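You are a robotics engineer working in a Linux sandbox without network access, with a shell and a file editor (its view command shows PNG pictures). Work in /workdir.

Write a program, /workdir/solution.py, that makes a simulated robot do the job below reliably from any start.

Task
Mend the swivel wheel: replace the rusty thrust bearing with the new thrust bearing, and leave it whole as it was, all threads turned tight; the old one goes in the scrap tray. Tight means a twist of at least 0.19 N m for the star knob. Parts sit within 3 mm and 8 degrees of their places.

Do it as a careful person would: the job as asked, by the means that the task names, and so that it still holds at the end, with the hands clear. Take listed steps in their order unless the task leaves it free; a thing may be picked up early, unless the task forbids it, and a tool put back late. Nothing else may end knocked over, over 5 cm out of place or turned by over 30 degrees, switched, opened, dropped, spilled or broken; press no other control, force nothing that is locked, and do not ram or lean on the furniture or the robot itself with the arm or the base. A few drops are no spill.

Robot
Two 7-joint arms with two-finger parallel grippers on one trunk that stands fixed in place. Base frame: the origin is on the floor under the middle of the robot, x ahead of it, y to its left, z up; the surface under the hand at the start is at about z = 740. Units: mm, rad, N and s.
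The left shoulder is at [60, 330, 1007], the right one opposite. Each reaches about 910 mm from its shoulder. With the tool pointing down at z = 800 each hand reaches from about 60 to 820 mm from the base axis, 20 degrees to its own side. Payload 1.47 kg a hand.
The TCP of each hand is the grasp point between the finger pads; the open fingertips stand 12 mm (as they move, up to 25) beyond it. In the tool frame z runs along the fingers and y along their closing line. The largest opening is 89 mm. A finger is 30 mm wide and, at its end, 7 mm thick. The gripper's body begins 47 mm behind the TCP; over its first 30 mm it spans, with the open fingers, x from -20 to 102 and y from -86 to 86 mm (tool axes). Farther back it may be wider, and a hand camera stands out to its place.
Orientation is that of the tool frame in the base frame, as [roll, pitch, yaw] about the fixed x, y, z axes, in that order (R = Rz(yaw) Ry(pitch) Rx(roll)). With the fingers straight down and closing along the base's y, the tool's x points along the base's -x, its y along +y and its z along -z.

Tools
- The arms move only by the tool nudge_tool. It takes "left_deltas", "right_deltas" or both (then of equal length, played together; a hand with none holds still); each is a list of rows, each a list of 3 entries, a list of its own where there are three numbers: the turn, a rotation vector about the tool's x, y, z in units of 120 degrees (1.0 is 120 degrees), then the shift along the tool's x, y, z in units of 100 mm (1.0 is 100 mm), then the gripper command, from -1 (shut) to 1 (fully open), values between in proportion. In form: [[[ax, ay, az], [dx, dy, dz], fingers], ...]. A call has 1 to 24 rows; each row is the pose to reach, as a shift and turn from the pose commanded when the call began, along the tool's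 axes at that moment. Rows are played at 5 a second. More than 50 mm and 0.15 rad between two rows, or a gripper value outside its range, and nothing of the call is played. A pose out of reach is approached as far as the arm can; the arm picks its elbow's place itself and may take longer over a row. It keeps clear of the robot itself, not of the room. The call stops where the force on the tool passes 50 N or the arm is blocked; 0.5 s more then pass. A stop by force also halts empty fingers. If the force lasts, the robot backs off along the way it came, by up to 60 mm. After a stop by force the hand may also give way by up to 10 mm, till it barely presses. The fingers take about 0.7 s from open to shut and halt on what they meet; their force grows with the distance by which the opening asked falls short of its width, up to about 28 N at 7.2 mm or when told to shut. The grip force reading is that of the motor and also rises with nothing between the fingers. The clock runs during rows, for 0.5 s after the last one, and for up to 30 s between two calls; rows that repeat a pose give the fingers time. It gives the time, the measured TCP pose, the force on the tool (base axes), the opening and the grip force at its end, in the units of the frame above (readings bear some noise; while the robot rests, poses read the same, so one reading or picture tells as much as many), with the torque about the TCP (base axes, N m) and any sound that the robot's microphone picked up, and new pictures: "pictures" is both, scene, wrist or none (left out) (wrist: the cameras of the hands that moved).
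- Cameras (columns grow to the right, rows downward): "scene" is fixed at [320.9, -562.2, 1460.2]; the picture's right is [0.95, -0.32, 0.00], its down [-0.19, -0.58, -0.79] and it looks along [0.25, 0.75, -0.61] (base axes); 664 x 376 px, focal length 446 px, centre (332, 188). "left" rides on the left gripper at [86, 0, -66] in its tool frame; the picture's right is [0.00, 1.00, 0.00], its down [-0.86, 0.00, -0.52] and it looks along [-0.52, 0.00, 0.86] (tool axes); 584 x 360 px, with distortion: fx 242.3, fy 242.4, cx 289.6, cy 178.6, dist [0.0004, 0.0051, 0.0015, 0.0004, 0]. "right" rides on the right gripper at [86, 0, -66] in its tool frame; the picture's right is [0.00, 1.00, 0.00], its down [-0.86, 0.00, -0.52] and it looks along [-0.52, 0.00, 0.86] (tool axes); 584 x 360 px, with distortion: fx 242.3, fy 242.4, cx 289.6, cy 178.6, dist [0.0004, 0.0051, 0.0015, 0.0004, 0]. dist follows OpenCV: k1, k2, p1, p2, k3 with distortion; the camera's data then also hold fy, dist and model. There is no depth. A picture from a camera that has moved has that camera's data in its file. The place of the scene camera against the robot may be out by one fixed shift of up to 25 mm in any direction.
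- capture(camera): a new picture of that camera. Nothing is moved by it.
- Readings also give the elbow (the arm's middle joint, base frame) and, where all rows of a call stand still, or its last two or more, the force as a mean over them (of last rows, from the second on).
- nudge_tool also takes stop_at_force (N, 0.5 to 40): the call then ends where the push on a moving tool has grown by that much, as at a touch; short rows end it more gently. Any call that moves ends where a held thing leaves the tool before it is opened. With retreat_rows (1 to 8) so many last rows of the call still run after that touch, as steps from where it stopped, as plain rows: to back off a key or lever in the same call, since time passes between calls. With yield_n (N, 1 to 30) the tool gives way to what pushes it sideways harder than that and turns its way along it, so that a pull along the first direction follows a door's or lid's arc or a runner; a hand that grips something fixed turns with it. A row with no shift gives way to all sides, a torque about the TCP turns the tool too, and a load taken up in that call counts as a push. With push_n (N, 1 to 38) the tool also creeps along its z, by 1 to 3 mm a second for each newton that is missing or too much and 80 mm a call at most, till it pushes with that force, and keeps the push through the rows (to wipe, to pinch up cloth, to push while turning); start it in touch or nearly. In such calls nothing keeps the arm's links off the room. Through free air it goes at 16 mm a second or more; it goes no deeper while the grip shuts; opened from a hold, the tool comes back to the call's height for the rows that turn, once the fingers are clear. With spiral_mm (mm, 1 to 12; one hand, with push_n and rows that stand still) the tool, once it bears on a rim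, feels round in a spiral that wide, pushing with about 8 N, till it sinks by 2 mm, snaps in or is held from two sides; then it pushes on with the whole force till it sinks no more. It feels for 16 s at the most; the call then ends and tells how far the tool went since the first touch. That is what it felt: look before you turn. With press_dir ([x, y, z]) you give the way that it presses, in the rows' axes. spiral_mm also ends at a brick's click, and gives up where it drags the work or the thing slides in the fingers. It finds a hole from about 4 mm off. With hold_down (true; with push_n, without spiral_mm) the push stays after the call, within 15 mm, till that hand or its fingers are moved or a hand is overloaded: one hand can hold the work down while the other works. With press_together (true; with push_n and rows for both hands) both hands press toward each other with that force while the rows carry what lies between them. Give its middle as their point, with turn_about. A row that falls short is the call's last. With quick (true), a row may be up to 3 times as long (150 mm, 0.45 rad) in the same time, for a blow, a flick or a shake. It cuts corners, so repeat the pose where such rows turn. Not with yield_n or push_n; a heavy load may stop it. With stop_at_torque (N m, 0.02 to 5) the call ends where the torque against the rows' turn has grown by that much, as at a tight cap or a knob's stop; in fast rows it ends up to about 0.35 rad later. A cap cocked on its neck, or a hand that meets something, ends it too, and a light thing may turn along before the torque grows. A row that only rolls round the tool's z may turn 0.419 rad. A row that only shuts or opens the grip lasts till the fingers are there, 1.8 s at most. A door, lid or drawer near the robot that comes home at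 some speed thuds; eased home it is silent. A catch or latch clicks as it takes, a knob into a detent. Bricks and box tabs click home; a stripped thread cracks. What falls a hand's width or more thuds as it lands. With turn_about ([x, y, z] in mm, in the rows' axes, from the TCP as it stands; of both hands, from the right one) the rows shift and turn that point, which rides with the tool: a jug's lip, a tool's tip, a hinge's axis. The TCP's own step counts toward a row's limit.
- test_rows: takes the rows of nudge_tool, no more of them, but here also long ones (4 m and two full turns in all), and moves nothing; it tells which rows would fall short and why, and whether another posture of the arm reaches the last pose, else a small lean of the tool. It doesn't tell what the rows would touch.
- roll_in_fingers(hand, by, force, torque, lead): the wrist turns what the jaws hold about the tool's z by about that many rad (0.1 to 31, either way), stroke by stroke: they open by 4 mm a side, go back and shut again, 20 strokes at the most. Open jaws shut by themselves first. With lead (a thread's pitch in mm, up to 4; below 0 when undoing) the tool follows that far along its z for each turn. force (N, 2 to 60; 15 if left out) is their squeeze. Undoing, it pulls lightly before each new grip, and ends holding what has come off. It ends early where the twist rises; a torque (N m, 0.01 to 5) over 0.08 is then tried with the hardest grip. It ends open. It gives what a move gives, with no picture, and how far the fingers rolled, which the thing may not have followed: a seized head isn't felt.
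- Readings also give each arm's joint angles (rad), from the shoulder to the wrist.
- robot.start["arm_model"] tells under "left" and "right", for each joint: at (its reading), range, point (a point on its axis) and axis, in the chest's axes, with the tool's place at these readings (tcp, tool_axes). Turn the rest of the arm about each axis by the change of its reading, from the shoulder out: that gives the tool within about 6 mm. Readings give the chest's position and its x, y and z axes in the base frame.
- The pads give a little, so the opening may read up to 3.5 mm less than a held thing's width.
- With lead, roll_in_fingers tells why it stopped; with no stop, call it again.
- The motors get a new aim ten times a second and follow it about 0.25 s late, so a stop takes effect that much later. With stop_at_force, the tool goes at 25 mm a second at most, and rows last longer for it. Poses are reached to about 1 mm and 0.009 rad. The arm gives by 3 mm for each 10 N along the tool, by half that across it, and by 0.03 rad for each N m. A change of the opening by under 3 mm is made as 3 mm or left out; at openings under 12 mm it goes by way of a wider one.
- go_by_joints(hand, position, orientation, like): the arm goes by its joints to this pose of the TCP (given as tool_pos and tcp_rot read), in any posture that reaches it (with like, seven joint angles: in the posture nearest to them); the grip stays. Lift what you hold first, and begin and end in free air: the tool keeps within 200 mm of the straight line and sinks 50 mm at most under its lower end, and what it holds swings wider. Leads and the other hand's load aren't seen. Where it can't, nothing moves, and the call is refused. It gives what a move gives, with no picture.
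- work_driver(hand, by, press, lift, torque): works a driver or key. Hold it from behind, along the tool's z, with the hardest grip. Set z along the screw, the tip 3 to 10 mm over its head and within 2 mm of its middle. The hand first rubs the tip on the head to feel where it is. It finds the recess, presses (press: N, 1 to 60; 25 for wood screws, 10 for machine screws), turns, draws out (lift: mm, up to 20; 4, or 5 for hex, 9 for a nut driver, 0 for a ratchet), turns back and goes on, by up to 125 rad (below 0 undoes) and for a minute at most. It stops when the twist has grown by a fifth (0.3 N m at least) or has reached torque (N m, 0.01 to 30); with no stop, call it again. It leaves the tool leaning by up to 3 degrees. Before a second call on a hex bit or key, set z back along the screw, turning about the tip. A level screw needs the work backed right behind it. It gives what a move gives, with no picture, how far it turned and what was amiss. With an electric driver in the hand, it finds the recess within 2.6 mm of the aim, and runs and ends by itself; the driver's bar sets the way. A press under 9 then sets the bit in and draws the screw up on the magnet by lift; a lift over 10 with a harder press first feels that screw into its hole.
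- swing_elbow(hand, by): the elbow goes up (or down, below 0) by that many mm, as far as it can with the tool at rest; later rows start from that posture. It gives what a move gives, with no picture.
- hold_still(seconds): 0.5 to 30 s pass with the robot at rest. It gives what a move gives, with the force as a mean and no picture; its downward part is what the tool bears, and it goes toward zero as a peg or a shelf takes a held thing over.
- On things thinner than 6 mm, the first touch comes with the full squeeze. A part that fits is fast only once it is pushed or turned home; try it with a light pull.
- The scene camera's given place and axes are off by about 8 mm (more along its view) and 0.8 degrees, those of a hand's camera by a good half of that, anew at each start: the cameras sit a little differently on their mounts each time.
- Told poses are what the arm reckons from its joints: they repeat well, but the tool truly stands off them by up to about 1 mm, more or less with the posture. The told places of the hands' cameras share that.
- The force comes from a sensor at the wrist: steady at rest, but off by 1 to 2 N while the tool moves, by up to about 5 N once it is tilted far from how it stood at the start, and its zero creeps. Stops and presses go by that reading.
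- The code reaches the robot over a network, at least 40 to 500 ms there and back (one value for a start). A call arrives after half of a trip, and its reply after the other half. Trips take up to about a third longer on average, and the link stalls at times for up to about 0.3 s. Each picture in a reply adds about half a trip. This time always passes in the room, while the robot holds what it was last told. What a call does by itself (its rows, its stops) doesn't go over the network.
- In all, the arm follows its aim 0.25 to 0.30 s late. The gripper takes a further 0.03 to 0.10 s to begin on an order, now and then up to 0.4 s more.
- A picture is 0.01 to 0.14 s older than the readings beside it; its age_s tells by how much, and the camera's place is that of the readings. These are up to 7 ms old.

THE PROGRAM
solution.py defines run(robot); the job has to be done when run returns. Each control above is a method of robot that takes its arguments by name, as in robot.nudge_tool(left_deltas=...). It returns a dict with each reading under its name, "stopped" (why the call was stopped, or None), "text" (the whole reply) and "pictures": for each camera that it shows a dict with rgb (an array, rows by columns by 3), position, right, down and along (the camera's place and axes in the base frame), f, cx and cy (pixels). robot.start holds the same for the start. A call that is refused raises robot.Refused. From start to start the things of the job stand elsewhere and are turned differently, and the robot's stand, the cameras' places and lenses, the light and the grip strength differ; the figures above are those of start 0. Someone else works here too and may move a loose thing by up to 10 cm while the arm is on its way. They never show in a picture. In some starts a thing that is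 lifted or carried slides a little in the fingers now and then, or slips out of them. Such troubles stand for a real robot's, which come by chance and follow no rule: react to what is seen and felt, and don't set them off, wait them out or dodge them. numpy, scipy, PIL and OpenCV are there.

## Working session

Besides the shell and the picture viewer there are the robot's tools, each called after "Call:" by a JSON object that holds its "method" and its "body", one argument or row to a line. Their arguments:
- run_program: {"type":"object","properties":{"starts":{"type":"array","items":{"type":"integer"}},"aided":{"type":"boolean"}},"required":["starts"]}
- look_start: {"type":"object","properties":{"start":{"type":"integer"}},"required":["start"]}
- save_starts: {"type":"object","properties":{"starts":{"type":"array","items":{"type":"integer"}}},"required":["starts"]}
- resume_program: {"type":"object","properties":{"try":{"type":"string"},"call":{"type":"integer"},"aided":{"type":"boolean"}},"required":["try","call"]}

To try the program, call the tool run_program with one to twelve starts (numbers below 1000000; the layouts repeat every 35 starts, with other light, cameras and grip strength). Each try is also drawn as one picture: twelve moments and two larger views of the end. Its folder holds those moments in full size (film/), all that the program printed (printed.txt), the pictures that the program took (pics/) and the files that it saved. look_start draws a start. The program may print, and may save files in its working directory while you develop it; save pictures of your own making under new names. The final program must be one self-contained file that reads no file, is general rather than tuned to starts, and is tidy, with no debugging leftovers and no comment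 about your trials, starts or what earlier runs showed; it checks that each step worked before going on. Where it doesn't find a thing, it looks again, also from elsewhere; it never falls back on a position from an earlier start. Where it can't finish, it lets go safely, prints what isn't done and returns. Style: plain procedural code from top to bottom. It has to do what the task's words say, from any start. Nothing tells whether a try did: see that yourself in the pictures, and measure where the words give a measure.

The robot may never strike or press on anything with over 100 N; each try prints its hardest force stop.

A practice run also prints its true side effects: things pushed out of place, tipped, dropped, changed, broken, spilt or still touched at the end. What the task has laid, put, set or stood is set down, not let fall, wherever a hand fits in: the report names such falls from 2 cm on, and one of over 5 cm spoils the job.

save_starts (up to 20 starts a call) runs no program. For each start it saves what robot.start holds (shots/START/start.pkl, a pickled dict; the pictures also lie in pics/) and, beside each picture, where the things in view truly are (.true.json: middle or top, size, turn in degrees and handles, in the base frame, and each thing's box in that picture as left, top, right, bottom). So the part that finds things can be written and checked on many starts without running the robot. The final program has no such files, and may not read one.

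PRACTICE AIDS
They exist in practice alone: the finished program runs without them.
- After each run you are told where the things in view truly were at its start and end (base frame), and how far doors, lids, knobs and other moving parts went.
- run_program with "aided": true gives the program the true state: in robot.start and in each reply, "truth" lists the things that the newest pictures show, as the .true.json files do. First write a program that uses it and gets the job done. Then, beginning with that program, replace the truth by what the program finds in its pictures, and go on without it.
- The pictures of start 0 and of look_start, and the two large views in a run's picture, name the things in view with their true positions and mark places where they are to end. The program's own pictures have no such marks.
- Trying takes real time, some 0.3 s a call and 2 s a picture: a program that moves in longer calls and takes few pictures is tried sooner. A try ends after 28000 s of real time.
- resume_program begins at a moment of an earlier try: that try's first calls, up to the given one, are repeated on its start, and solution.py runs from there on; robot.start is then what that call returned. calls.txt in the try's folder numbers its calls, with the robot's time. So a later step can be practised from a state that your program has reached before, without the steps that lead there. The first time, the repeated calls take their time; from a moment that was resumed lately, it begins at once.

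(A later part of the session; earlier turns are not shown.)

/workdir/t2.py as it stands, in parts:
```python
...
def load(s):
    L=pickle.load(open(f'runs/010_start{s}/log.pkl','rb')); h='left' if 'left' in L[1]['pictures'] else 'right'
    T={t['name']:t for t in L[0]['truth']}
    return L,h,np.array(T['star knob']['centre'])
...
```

View /tmp/a.png

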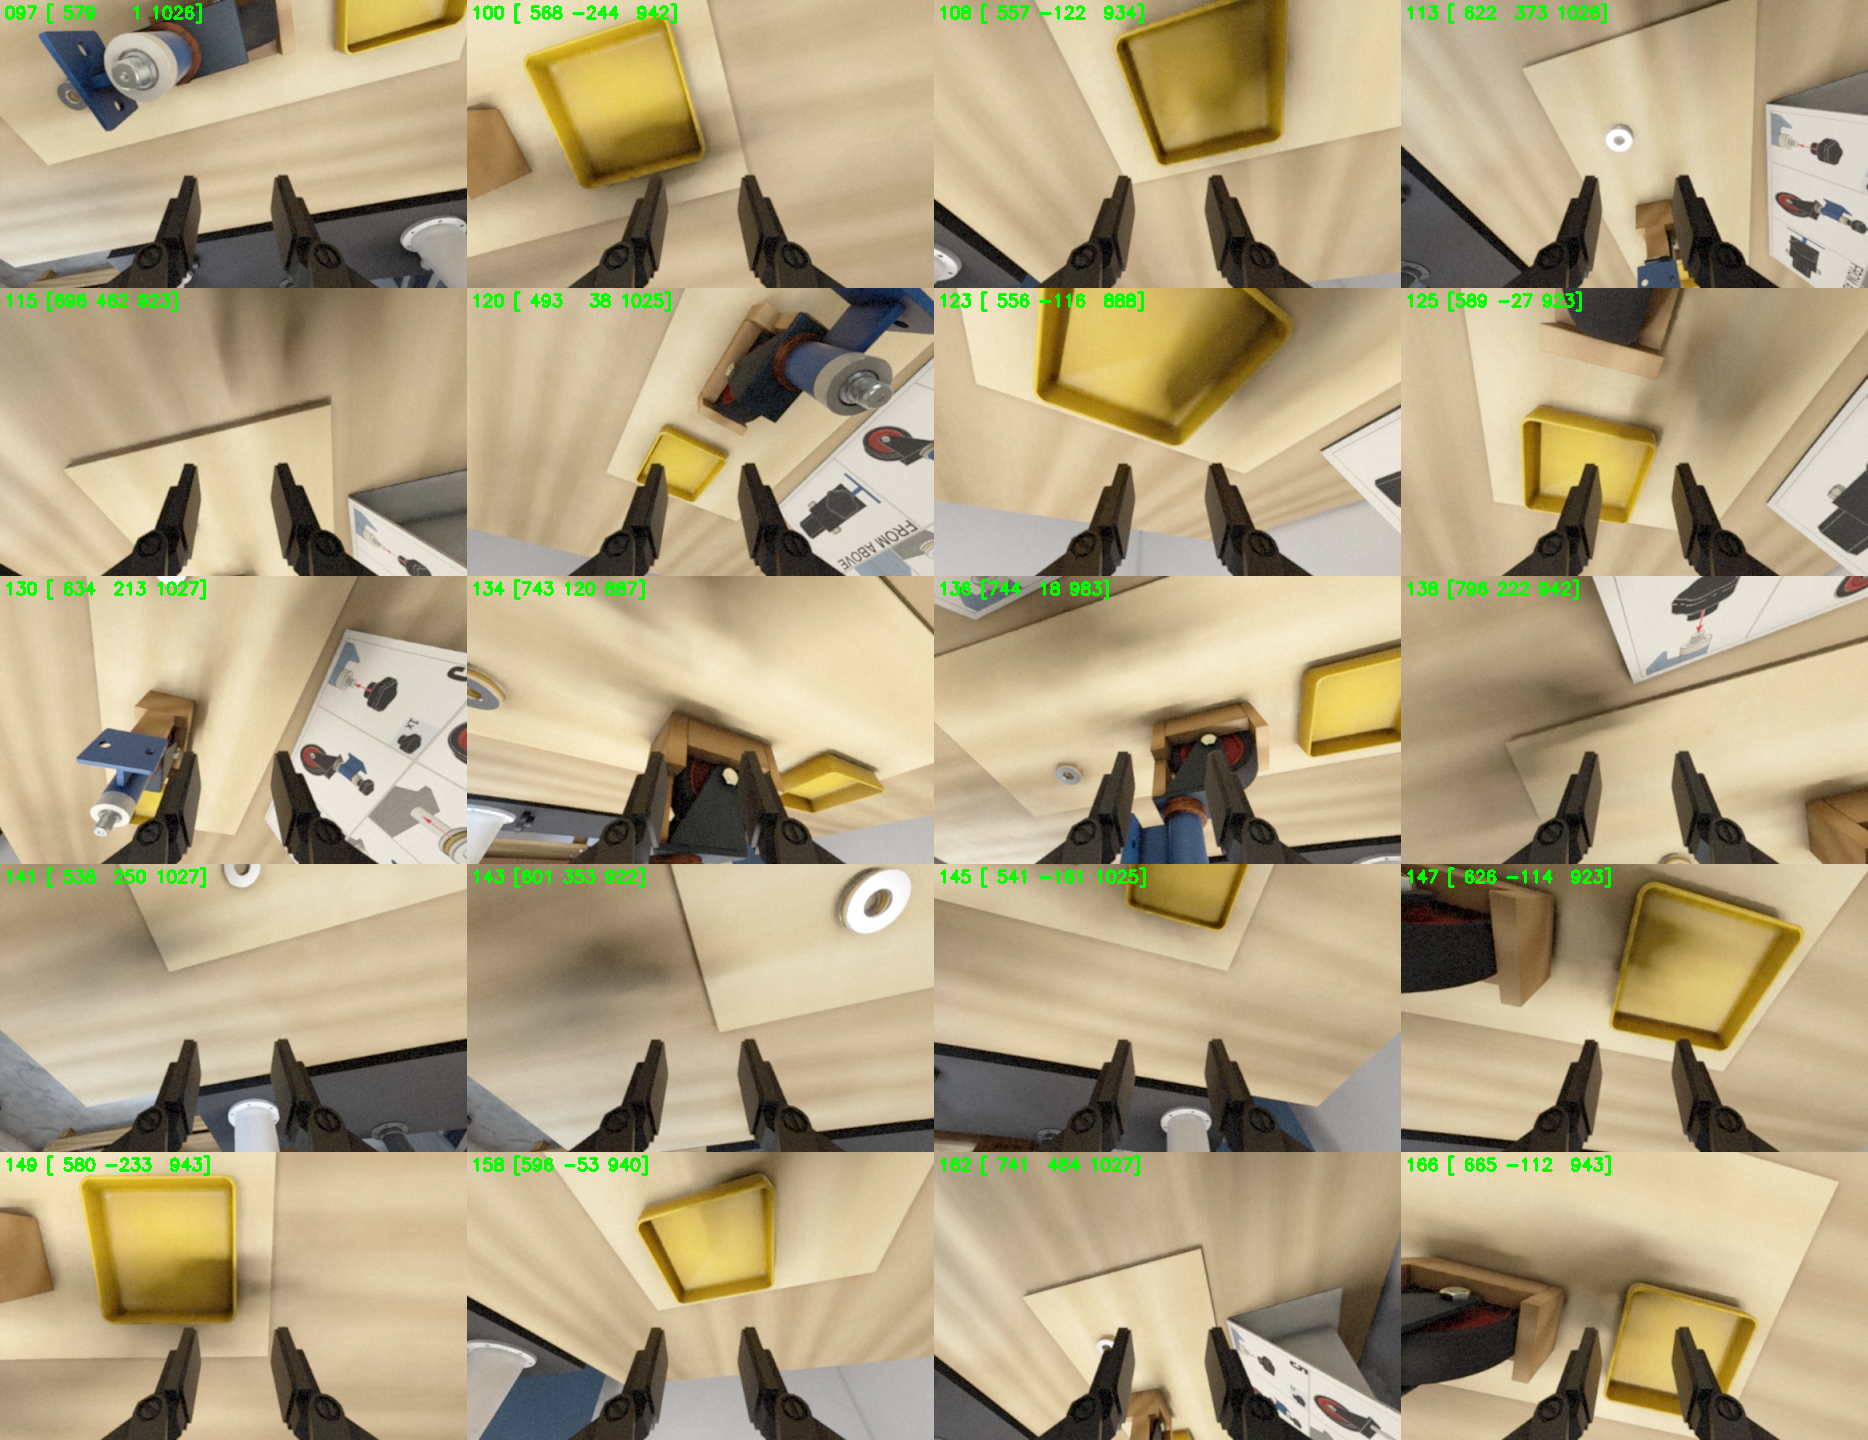

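```bash
cd /workdir && python3 - <<'EOF'
import cv2, json, numpy as np
d='runs/039_start645/pics/'
out=[]
for n,(x0,y0,x1,y1) in (('134',(0,250,150,350)),('145',(70,260,220,360)),('141',(400,260,550,360))):
    im=cv2.imread(d+n+'_left.png')[y0:y1,x0:x1]; im=(255*(im/255)**0.45).astype(np.uint8)
    out.append(cv2.resize(im,None,fx=4,fy=4,interpolation=cv2.INTER_CUBIC))
cv2.imwrite('/tmp/a.png',np.hstack(out))
def ray(n,u,v):
    c=json.load(open(d+n+'_left.json')); r=np.array(c['right'])*(u-c['cx'])/c['f']+np.array(c['down'])*(v-c['cy'])/c['fy']+np.array(c['along']); return np.array(c['position']),r/np.linalg.norm(r)
for n,u,v in (('134',71,306),('145',143,340)):
    p,r=ray(n,u,v); print(n,[np.round(p+r*(z-p[2])/r[2]) for z in (740,700,650)])
EOF
```

```text
134 [array([-41., 255., 740.]), array([-255.,  292.,  700.]), array([-521.,  338.,  650.])]
145 [array([-132.,   13.,  740.]), array([-226.,   38.,  700.]), array([-344.,   68.,  650.])]
```

View /tmp/a.png

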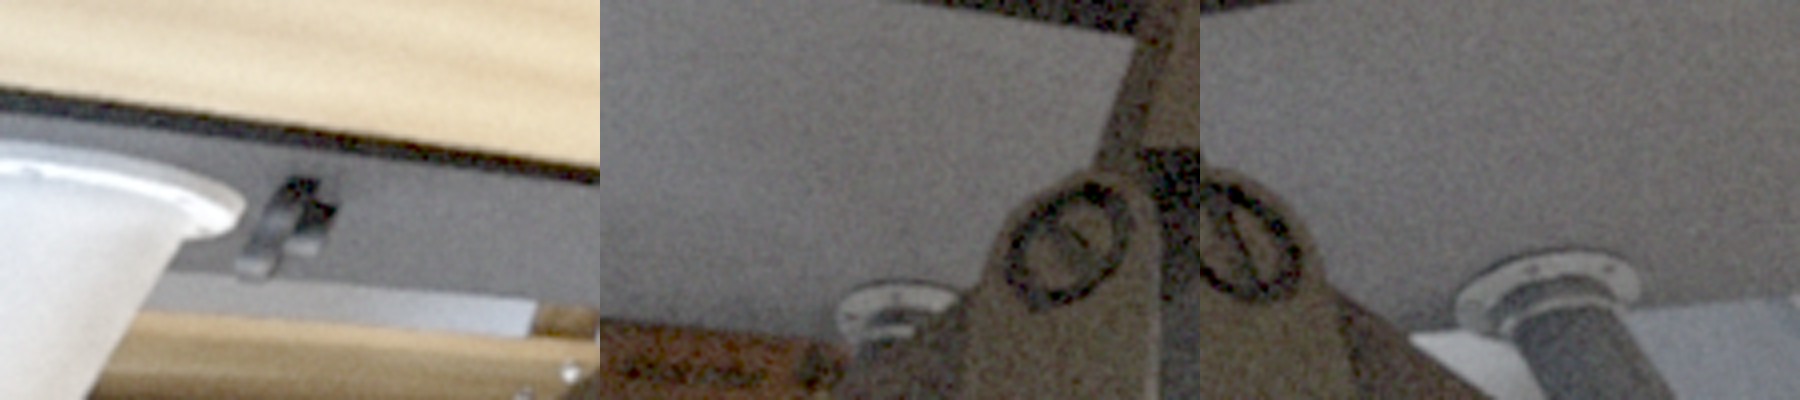

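```bash
cd /workdir && cat runs/039_start645/pics/134_left.json; echo; cat > solution.py <<'EOF'
import numpy as np
def run(robot):
    for r in (robot.start, robot.capture(camera="left"), robot.capture(camera="scene"), robot.capture(camera="right")):
        print([(t["name"], t.get("centre"), t.get("tilt")) for t in r.get("truth") or [] if "knob" in t["name"]])
EOF
python3 - <<'EOF'
import glob
fs=sorted(glob.glob('/workdir/runs/039_start645/pics/*_left.png'))
print([f.split('/')[-1][:3] for f in fs].index('134'))
EOF
sed -n 105,125p runs/039_start645/calls.txt
```

```text
{"position": [742.9, 120.0, 886.8], "right": [0.4951, -0.8688, -0.0037], "down": [-0.5724, -0.3293, 0.7509], "along": [-0.6536, -0.3697, -0.6604], "f": 242.3, "cx": 289.6, "cy": 178.6, "fy": 242.4, "dist": [0.0004, 0.0051, 0.0015, 0.0004, 0], "model": "radial", "age_s": 0.022}
28
105 424.2 s nudge_tool
106 426.2 s nudge_tool
107 428.0 s nudge_tool
108 429.2 s nudge_tool
109 433.4 s nudge_tool
110 435.0 s nudge_tool
111 436.2 s nudge_tool
112 441.1 s nudge_tool
113 442.3 s nudge_tool
114 451.9 s nudge_tool
115 453.9 s nudge_tool
116 460.4 s nudge_tool
117 461.6 s nudge_tool
118 464.4 s nudge_tool
119 465.6 s nudge_tool
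120 473.9 s nudge_tool
121 475.1 s nudge_tool
122 477.7 s nudge_tool
123 478.9 s nudge_tool
124 483.7 s nudge_tool
125 485.6 s nudge_tool
```

```bash
cd /workdir && python3 - <<'EOF'
L=[l.split() for l in open('runs/039_start645/calls.txt')]
t=[0]+[float(l[1]) for l in L]
print([i for i in range(1,130) if 1.15<t[i]-t[i-1]<1.45])
EOF
```

```text
[3, 5, 7, 9, 11, 13, 15, 19, 23, 29, 31, 35, 43, 48, 51, 56, 58, 65, 70, 71, 72, 74, 76, 78, 82, 88, 92, 94, 96, 98, 99, 101, 103, 105, 108, 111, 113, 117, 119, 121, 123]
```

```bash
cd /workdir && cat > solution.py <<'EOF'
import numpy as np
from scipy.spatial.transform import Rotation
def run(robot):
    R = Rotation.from_rotvec([0, 0, 2.9]).as_matrix() @ Rotation.from_rotvec([0, -0.15, 0]).as_matrix() @ np.diag([-1.0, 1, -1])
    robot.go_by_joints(hand="left", position=[380, 180, 1060], orientation=Rotation.from_matrix(R).as_euler("xyz").tolist())
    r = robot.nudge_tool(left_deltas=[[[0, 0, 0], [0, 0, 0], 1]] * 4, pictures="both")
    print([(t["name"], t.get("centre"), t.get("tilt")) for t in r.get("truth") or []])
EOF
```

```text
(no output)
```

Call:
{"method": "resume_program", "body": {
  "try": "039_start645",
  "call": 48,
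  "aided": true
}}

```text
start 645: the program ran to its end; ended at 292 s after 2 calls; force stops 0; side effects: ca knob is still touched; picture: runs/040_start645/film.png
truly, at the start (base frame, mm): new thrust bearing middle [559.0, 235.0, 758.0], turned -29.0 degrees; swivel bracket middle [575.0, 65.0, 898.0], turned -90.0 degrees; height collar middle [575.0, 50.0, 925.0], turned -90.0 degrees; star knob middle [575.0, 50.0, 945.0], turned -90.0 degrees; rusty thrust bearing middle [575.0, 50.0, 871.0], turned -90.0 degrees; scrap top [575.0, -175.0, 756.0], turned -90.0 degrees; swivel wheel fork middle [575.0, 18.0, 848.0], turned -90.0 degrees; scrap tray middle [575.0, -175.0, 766.0], turned -90.0 degrees
truly, at the end (base frame, mm): new thrust bearing middle [559.0, 235.0, 758.0], turned -29.0 degrees; swivel bracket middle [574.0, 64.0, 898.0], turned -89.0 degrees; height collar middle [575.0, 49.0, 925.0], turned -89.0 degrees; star knob middle [113.0, 231.0, 762.0], turned 175.0 degrees; rusty thrust bearing middle [575.0, 49.0, 871.0], turned -89.0 degrees; scrap top [575.0, -175.0, 756.0], turned -90.0 degrees; swivel wheel fork middle [575.0, 18.0, 848.0], turned -89.0 degrees; swivel wheel kit board middle [615.0, 50.0, 800.0], turned -90.0 degrees
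[('new thrust bearing', [559.0, 235.0, 758.0], 0), ('swivel bracket', [574.0, 64.0, 898.0], 0), ('height collar', [575.0, 49.0, 925.0], 0), ('star knob', [113.0, 231.0, 762.0], 90), ('rusty thrust bearing', [575.0, 49.0, 871.0], 0), ('scrap', None, None), ('swivel wheel fork', [575.0, 18.0, 848.0], 0), ('swivel wheel kit board', [615.0, 50.0, 800.0], 0)]
```

```bash
cd /workdir && cp main.py solution.py && cmp solution.py runs/039_start645/solution.py && echo same
```

```text
same
```

Call:
{"method": "run_program", "body": {
  "starts": [654,655,656,657,658,659,660,661,662,663,664],
  "aided": false
}}

```text
start 654: the program ran to its end; ended at 723 s after 225 calls; force stops 0; side effects: none; picture: runs/041_start654/film.png
truly, at the start (base frame, mm): new thrust bearing middle [551.0, 193.0, 758.0], turned 16.0 degrees; swivel bracket middle [625.0, 65.0, 898.0], turned -90.0 degrees; height collar middle [625.0, 50.0, 925.0], turned -90.0 degrees; star knob middle [625.0, 50.0, 945.0], turned -90.0 degrees; rusty thrust bearing middle [625.0, 50.0, 871.0], turned -90.0 degrees; scrap top [625.0, -175.0, 756.0], turned -90.0 degrees; swivel wheel fork middle [625.0, 18.0, 848.0], turned -90.0 degrees; scrap tray middle [625.0, -175.0, 766.0], turned -90.0 degrees
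truly, at the end (base frame, mm): new thrust bearing middle [625.0, 50.0, 871.0], turned 15.0 degrees; swivel bracket middle [625.0, 64.0, 898.0], turned -91.0 degrees; height collar middle [625.0, 50.0, 925.0], turned -106.0 degrees; star knob middle [625.0, 50.0, 945.0], turned 143.0 degrees; rusty thrust bearing middle [624.0, -176.0, 762.0], turned -120.0 degrees; scrap top [625.0, -175.0, 756.0], turned -90.0 degrees
The new bearing is in, the knob is tight, and the rusty bearing is in the tray.

start 655: the program ran to its end; ended at 746 s after 221 calls; force stops 0; side effects: none; picture: runs/041_start655/film.png
truly, at the start (base frame, mm): new thrust bearing middle [516.0, 136.0, 758.0], turned 69.0 degrees; swivel bracket middle [625.0, 15.0, 898.0], turned -90.0 degrees; height collar middle [625.0, 0.0, 925.0], turned -90.0 degrees; star knob middle [625.0, 0.0, 945.0], turned -90.0 degrees; rusty thrust bearing middle [625.0, 0.0, 871.0], turned -90.0 degrees; scrap top [625.0, -225.0, 756.0], turned -90.0 degrees
truly, at the end (base frame, mm): new thrust bearing middle [625.0, 0.0, 871.0], turned 65.0 degrees; swivel bracket middle [626.0, 14.0, 898.0], turned -92.0 degrees; height collar middle [625.0, 0.0, 925.0], turned -95.0 degrees; star knob middle [625.0, 0.0, 945.0], turned -123.0 degrees; rusty thrust bearing middle [623.0, -224.0, 762.0], turned 60.0 degrees; scrap top [625.0, -225.0, 756.0], turned -90.0 degrees
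The new bearing is in, the knob is tight, and the rusty bearing is in the tray.

start 656: the program ran to its end; ended at 704 s after 217 calls; force stops 0; side effects: none; picture: runs/041_start656/film.png
truly, at the start (base frame, mm): new thrust bearing middle [641.0, 297.0, 758.0], turned 144.0 degrees; swivel bracket middle [625.0, 115.0, 898.0], turned -90.0 degrees; height collar middle [625.0, 100.0, 925.0], turned -90.0 degrees; star knob middle [625.0, 100.0, 945.0], turned -90.0 degrees; rusty thrust bearing middle [625.0, 100.0, 871.0], turned -90.0 degrees; scrap top [625.0, -125.0, 756.0], turned -90.0 degrees; swivel wheel fork middle [625.0, 68.0, 848.0], turned -90.0 degrees; scrap tray middle [625.0, -125.0, 766.0], turned -90.0 degrees
truly, at the end (base frame, mm): new thrust bearing middle [625.0, 100.0, 871.0], turned 142.0 degrees; swivel bracket middle [625.0, 114.0, 898.0], turned -90.0 degrees; height collar middle [625.0, 100.0, 925.0], turned -89.0 degrees; star knob middle [625.0, 100.0, 945.0], turned 150.0 degrees; rusty thrust bearing middle [622.0, -128.0, 762.0], turned -105.0 degrees; scrap top [625.0, -125.0, 756.0], turned -90.0 degrees
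The new bearing is in, the knob is tight, and the rusty bearing is in the tray.

start 657: the program ran to its end; ended at 763 s after 236 calls; force stops 0; side effects: none; picture: runs/041_start657/film.png
truly, at the start (base frame, mm): new thrust bearing middle [592.0, 174.0, 758.0], turned 0.0 degrees; swivel bracket middle [675.0, 115.0, 898.0], turned -90.0 degrees; height collar middle [675.0, 100.0, 925.0], turned -90.0 degrees; star knob middle [675.0, 100.0, 945.0], turned -90.0 degrees; rusty thrust bearing middle [675.0, 100.0, 871.0], turned -90.0 degrees; scrap top [675.0, -125.0, 756.0], turned -90.0 degrees
truly, at the end (base frame, mm): new thrust bearing middle [675.0, 100.0, 871.0], turned 1.0 degrees; swivel bracket middle [675.0, 114.0, 898.0], turned -91.0 degrees; height collar middle [675.0, 99.0, 925.0], turned -91.0 degrees; star knob middle [675.0, 100.0, 945.0], turned 149.0 degrees; rusty thrust bearing middle [674.0, -126.0, 762.0], turned -120.0 degrees; scrap top [675.0, -125.0, 756.0], turned -90.0 degrees
The new bearing is in, the knob is tight, and the rusty bearing is in the tray.

start 658: the program ran to its end; ended at 708 s after 225 calls; force stops 0; side effects: none; picture: runs/041_start658/film.png
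truly, at the start (base frame, mm): new thrust bearing middle [569.0, 201.0, 758.0], turned -143.0 degrees; swivel bracket middle [575.0, 65.0, 898.0], turned -90.0 degrees; height collar middle [575.0, 50.0, 925.0], turned -90.0 degrees; star knob middle [575.0, 50.0, 945.0], turned -90.0 degrees; rusty thrust bearing middle [575.0, 50.0, 871.0], turned -90.0 degrees; scrap top [575.0, -175.0, 756.0], turned -90.0 degrees; swivel wheel fork middle [575.0, 18.0, 848.0], turned -90.0 degrees; scrap tray middle [575.0, -175.0, 766.0], turned -90.0 degrees
truly, at the end (base frame, mm): new thrust bearing middle [574.0, 50.0, 871.0], turned -141.0 degrees; swivel bracket middle [575.0, 64.0, 898.0], turned -91.0 degrees; height collar middle [575.0, 50.0, 925.0], turned -106.0 degrees; star knob middle [575.0, 50.0, 945.0], turned 142.0 degrees; rusty thrust bearing middle [573.0, -176.0, 762.0], turned -120.0 degrees; scrap top [575.0, -175.0, 756.0], turned -90.0 degrees
The new bearing is in, the knob is tight, and the rusty bearing is in the tray.

start 659: the program ran to its end; ended at 708 s after 226 calls; force stops 0; side effects: none; picture: runs/041_start659/film.png
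truly, at the start (base frame, mm): new thrust bearing middle [606.0, 25.0, 758.0], turned 175.0 degrees; swivel bracket middle [575.0, -35.0, 898.0], turned -90.0 degrees; height collar middle [575.0, -50.0, 925.0], turned -90.0 degrees; star knob middle [575.0, -50.0, 945.0], turned -90.0 degrees; rusty thrust bearing middle [575.0, -50.0, 871.0], turned -90.0 degrees; scrap top [575.0, -275.0, 756.0], turned -90.0 degrees; swivel wheel fork middle [575.0, -82.0, 848.0], turned -90.0 degrees; scrap tray middle [575.0, -275.0, 766.0], turned -90.0 degrees
truly, at the end (base frame, mm): new thrust bearing middle [575.0, -50.0, 871.0], turned 169.0 degrees; swivel bracket middle [574.0, -36.0, 898.0], turned -87.0 degrees; height collar middle [575.0, -50.0, 925.0], turned -97.0 degrees; star knob middle [575.0, -50.0, 945.0], turned -120.0 degrees; rusty thrust bearing middle [578.0, -278.0, 762.0], turned -89.0 degrees; scrap top [575.0, -275.0, 756.0], turned -90.0 degrees
The new bearing is in, the knob is tight, and the rusty bearing is in the tray.

start 660: the program ran to its end; ended at 725 s after 232 calls; force stops 0; side effects: none; picture: runs/041_start660/film.png
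truly, at the start (base frame, mm): new thrust bearing middle [502.0, 268.0, 758.0], turned 10.0 degrees; swivel bracket middle [575.0, 115.0, 898.0], turned -90.0 degrees; height collar middle [575.0, 100.0, 925.0], turned -90.0 degrees; star knob middle [575.0, 100.0, 945.0], turned -90.0 degrees; rusty thrust bearing middle [575.0, 100.0, 871.0], turned -90.0 degrees; scrap top [575.0, -125.0, 756.0], turned -90.0 degrees; swivel wheel fork middle [575.0, 68.0, 848.0], turned -90.0 degrees
truly, at the end (base frame, mm): new thrust bearing middle [575.0, 100.0, 871.0], turned 11.0 degrees; swivel bracket middle [576.0, 114.0, 898.0], turned -91.0 degrees; height collar middle [575.0, 100.0, 925.0], turned -90.0 degrees; star knob middle [575.0, 100.0, 945.0], turned 146.0 degrees; rusty thrust bearing middle [572.0, -127.0, 762.0], turned -105.0 degrees; scrap top [575.0, -125.0, 756.0], turned -90.0 degrees
Trying again: the fingers missed the new bearing.
The new bearing is in, the knob is tight, and the rusty bearing is in the tray.

start 661: the program ran to its end; ended at 805 s after 226 calls; force stops 0; side effects: none; picture: runs/041_start661/film.png
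truly, at the start (base frame, mm): new thrust bearing middle [562.0, 160.0, 758.0], turned 37.0 degrees; swivel bracket middle [625.0, 15.0, 898.0], turned -90.0 degrees; height collar middle [625.0, 0.0, 925.0], turned -90.0 degrees; star knob middle [625.0, 0.0, 945.0], turned -90.0 degrees; rusty thrust bearing middle [625.0, 0.0, 871.0], turned -90.0 degrees; scrap top [625.0, -225.0, 756.0], turned -90.0 degrees
truly, at the end (base frame, mm): new thrust bearing middle [625.0, 0.0, 871.0], turned 29.0 degrees; swivel bracket middle [626.0, 15.0, 898.0], turned -92.0 degrees; height collar middle [625.0, 0.0, 925.0], turned -79.0 degrees; star knob middle [625.0, 0.0, 945.0], turned -123.0 degrees; rusty thrust bearing middle [623.0, -223.0, 762.0], turned 61.0 degrees; scrap top [625.0, -225.0, 756.0], turned -90.0 degrees
The new bearing is in, the knob is tight, and the rusty bearing is in the tray.

start 662: the program ran to its end; ended at 714 s after 226 calls; force stops 0; side effects: none; picture: runs/041_start662/film.png
truly, at the start (base frame, mm): new thrust bearing middle [651.0, 217.0, 758.0], turned -84.0 degrees; swivel bracket middle [625.0, 115.0, 898.0], turned -90.0 degrees; height collar middle [625.0, 100.0, 925.0], turned -90.0 degrees; star knob middle [625.0, 100.0, 945.0], turned -90.0 degrees; rusty thrust bearing middle [625.0, 100.0, 871.0], turned -90.0 degrees; scrap top [625.0, -125.0, 756.0], turned -90.0 degrees
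truly, at the end (base frame, mm): new thrust bearing middle [625.0, 100.0, 871.0], turned -81.0 degrees; swivel bracket middle [626.0, 114.0, 898.0], turned -91.0 degrees; height collar middle [625.0, 100.0, 925.0], turned -90.0 degrees; star knob middle [625.0, 100.0, 945.0], turned 148.0 degrees; rusty thrust bearing middle [624.0, -126.0, 762.0], turned -105.0 degrees; scrap top [625.0, -125.0, 756.0], turned -90.0 degrees
The new bearing is in, the knob is tight, and the rusty bearing is in the tray.

start 663: the program ran to its end; ended at 742 s after 230 calls; force stops 0; side effects: none; picture: runs/041_start663/film.png
truly, at the start (base frame, mm): new thrust bearing middle [472.0, 151.0, 758.0], turned -169.0 degrees; swivel bracket middle [575.0, 65.0, 898.0], turned -90.0 degrees; height collar middle [575.0, 50.0, 925.0], turned -90.0 degrees; star knob middle [575.0, 50.0, 945.0], turned -90.0 degrees; rusty thrust bearing middle [575.0, 50.0, 871.0], turned -90.0 degrees; scrap top [575.0, -175.0, 756.0], turned -90.0 degrees
truly, at the end (base frame, mm): new thrust bearing middle [575.0, 50.0, 871.0], turned -165.0 degrees; swivel bracket middle [575.0, 64.0, 898.0], turned -90.0 degrees; height collar middle [575.0, 50.0, 925.0], turned -106.0 degrees; star knob middle [575.0, 50.0, 945.0], turned 142.0 degrees; rusty thrust bearing middle [573.0, -177.0, 762.0], turned -105.0 degrees; scrap top [575.0, -175.0, 756.0], turned -90.0 degrees
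The new bearing is in, the knob is tight, and the rusty bearing is in the tray.

start 664: the program ran to its end; ended at 821 s after 255 calls; force stops 0; side effects: none; picture: runs/041_start664/film.png
truly, at the start (base frame, mm): new thrust bearing middle [614.0, 175.0, 758.0], turned 106.0 degrees; swivel bracket middle [575.0, 115.0, 898.0], turned -90.0 degrees; height collar middle [575.0, 100.0, 925.0], turned -90.0 degrees; star knob middle [575.0, 100.0, 945.0], turned -90.0 degrees; rusty thrust bearing middle [575.0, 100.0, 871.0], turned -90.0 degrees; scrap top [575.0, -125.0, 756.0], turned -90.0 degrees; swivel wheel fork middle [575.0, 68.0, 848.0], turned -90.0 degrees
truly, at the end (base frame, mm): new thrust bearing middle [575.0, 100.0, 871.0], turned 104.0 degrees; swivel bracket middle [575.0, 115.0, 898.0], turned -91.0 degrees; height collar middle [575.0, 100.0, 925.0], turned -88.0 degrees; star knob middle [575.0, 100.0, 945.0], turned -176.0 degrees; rusty thrust bearing middle [572.0, -128.0, 762.0], turned -91.0 degrees; scrap top [575.0, -125.0, 756.0], turned -90.0 degrees
Trying again: the knob slipped out of the fingers.
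Trying again: the rusty bearing slipped out of the fingers.
The new bearing is in, the knob is tight, and the rusty bearing is in the tray.
```

View /workdir/runs/041_start664/film.png

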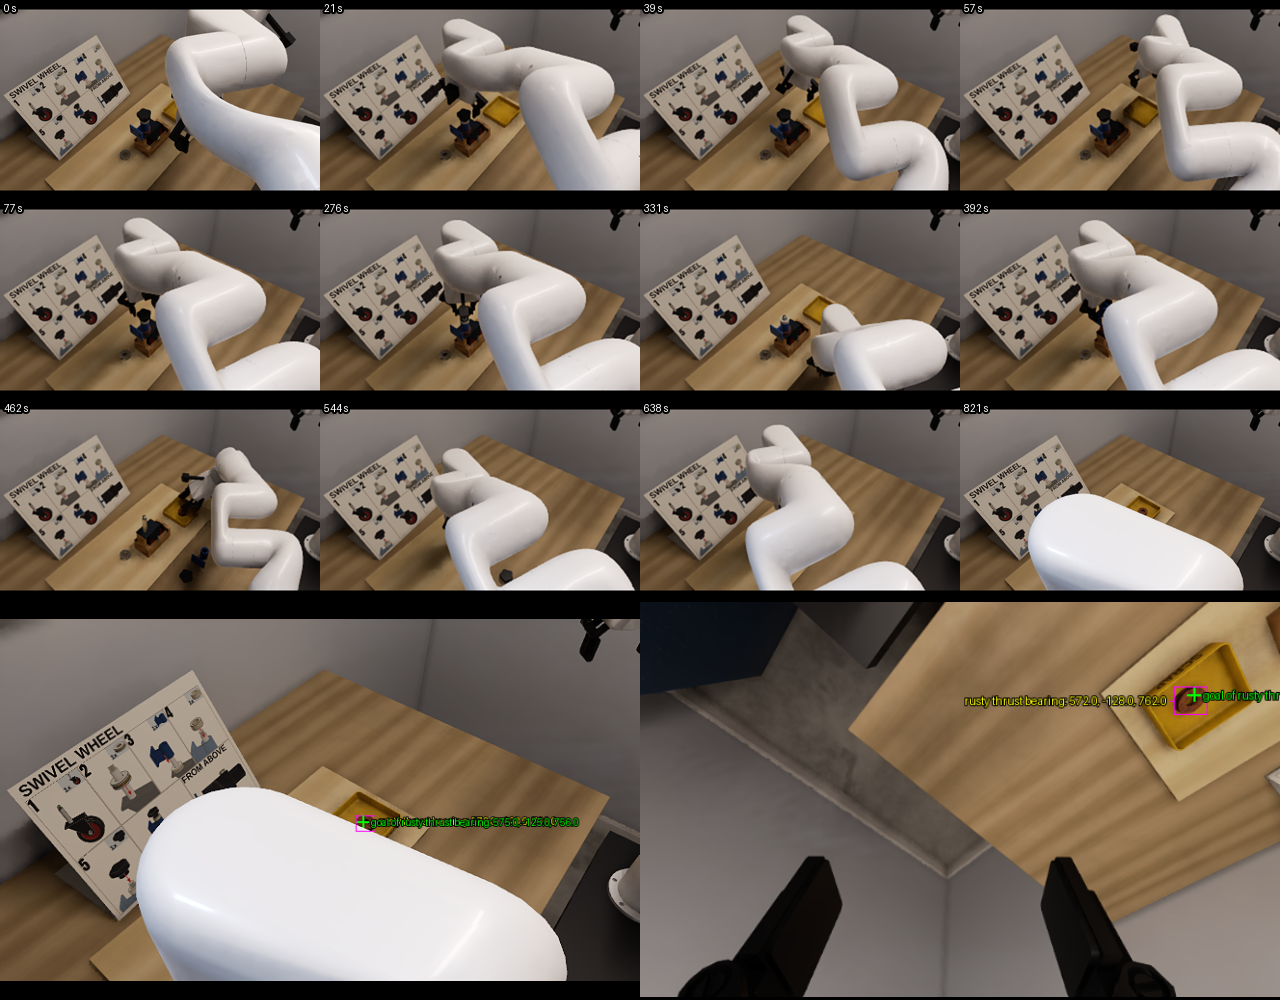

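```bash
cd /workdir && cmp solution.py runs/041_start664/solution.py && cmp solution.py runs/038_start630/solution.py && echo "identical to the tried file"; grep -n "^import\|^from" solution.py; grep -nE "truth|open\(|pickle|_log|imwrite|sleep" solution.py; grep -n "#" solution.py | cut -c1-130; echo; cat runs/038_*/printed.txt runs/039_*/printed.txt runs/041_*/printed.txt | cut -c1-70 | sort | uniq -c; grep -l slipped runs/0{38,39,41}_*/printed.txt | wc -l
```

```text
identical to the tried file
7:import cv2
8:import numpy as np
9:from scipy.spatial.transform import Rotation
16:# Heights above the fork's plate.
27:# How a loose thing is sought round a spot: the shifts to try, and the freedom of the fit.
31:# The plan of the table, as a grid.
35:# What is known while the job runs: the last readings, the working hand and its load, the pose of the fork
36:# ("stack"), each thing's pose ("places") and the spot where it was last seen or lost ("traces").
56:# ---------------------------------------------------------------- shapes
168:# rests lists the ways a thing can lie (its downward direction, upright first); symmetry 0 is round.
186:# Round the stem: the board, the fork with its wheel and cradle, and the card that leans behind them.
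236:# ---------------------------------------------------------------- pictures
473:# ---------------------------------------------------------------- moving
709:# ---------------------------------------------------------------- looking
852:        # The bare top of the blue tube has the same outline.
884:    # A shadow may pass for the dark knob, so more of its outline is asked for.
1009:# ---------------------------------------------------------------- planning
1043:    # Where room is short, a thing that stands level may be taken by its upper part.
1135:# ---------------------------------------------------------------- the work

      1 Stopped: the knob isn't to be seen. Not done: knob to the table, colla
     34 The new bearing is in, the knob is tight, and the rusty bearing is in 
      1 Trying again: the arm doesn't reach that far.
      2 Trying again: the bracket slipped out of the fingers.
      1 Trying again: the fingers missed the new bearing.
      3 Trying again: the knob slipped out of the fingers.
      3 Trying again: the new bearing slipped out of the fingers.
      3 Trying again: the rusty bearing slipped out of the fingers.
10
```

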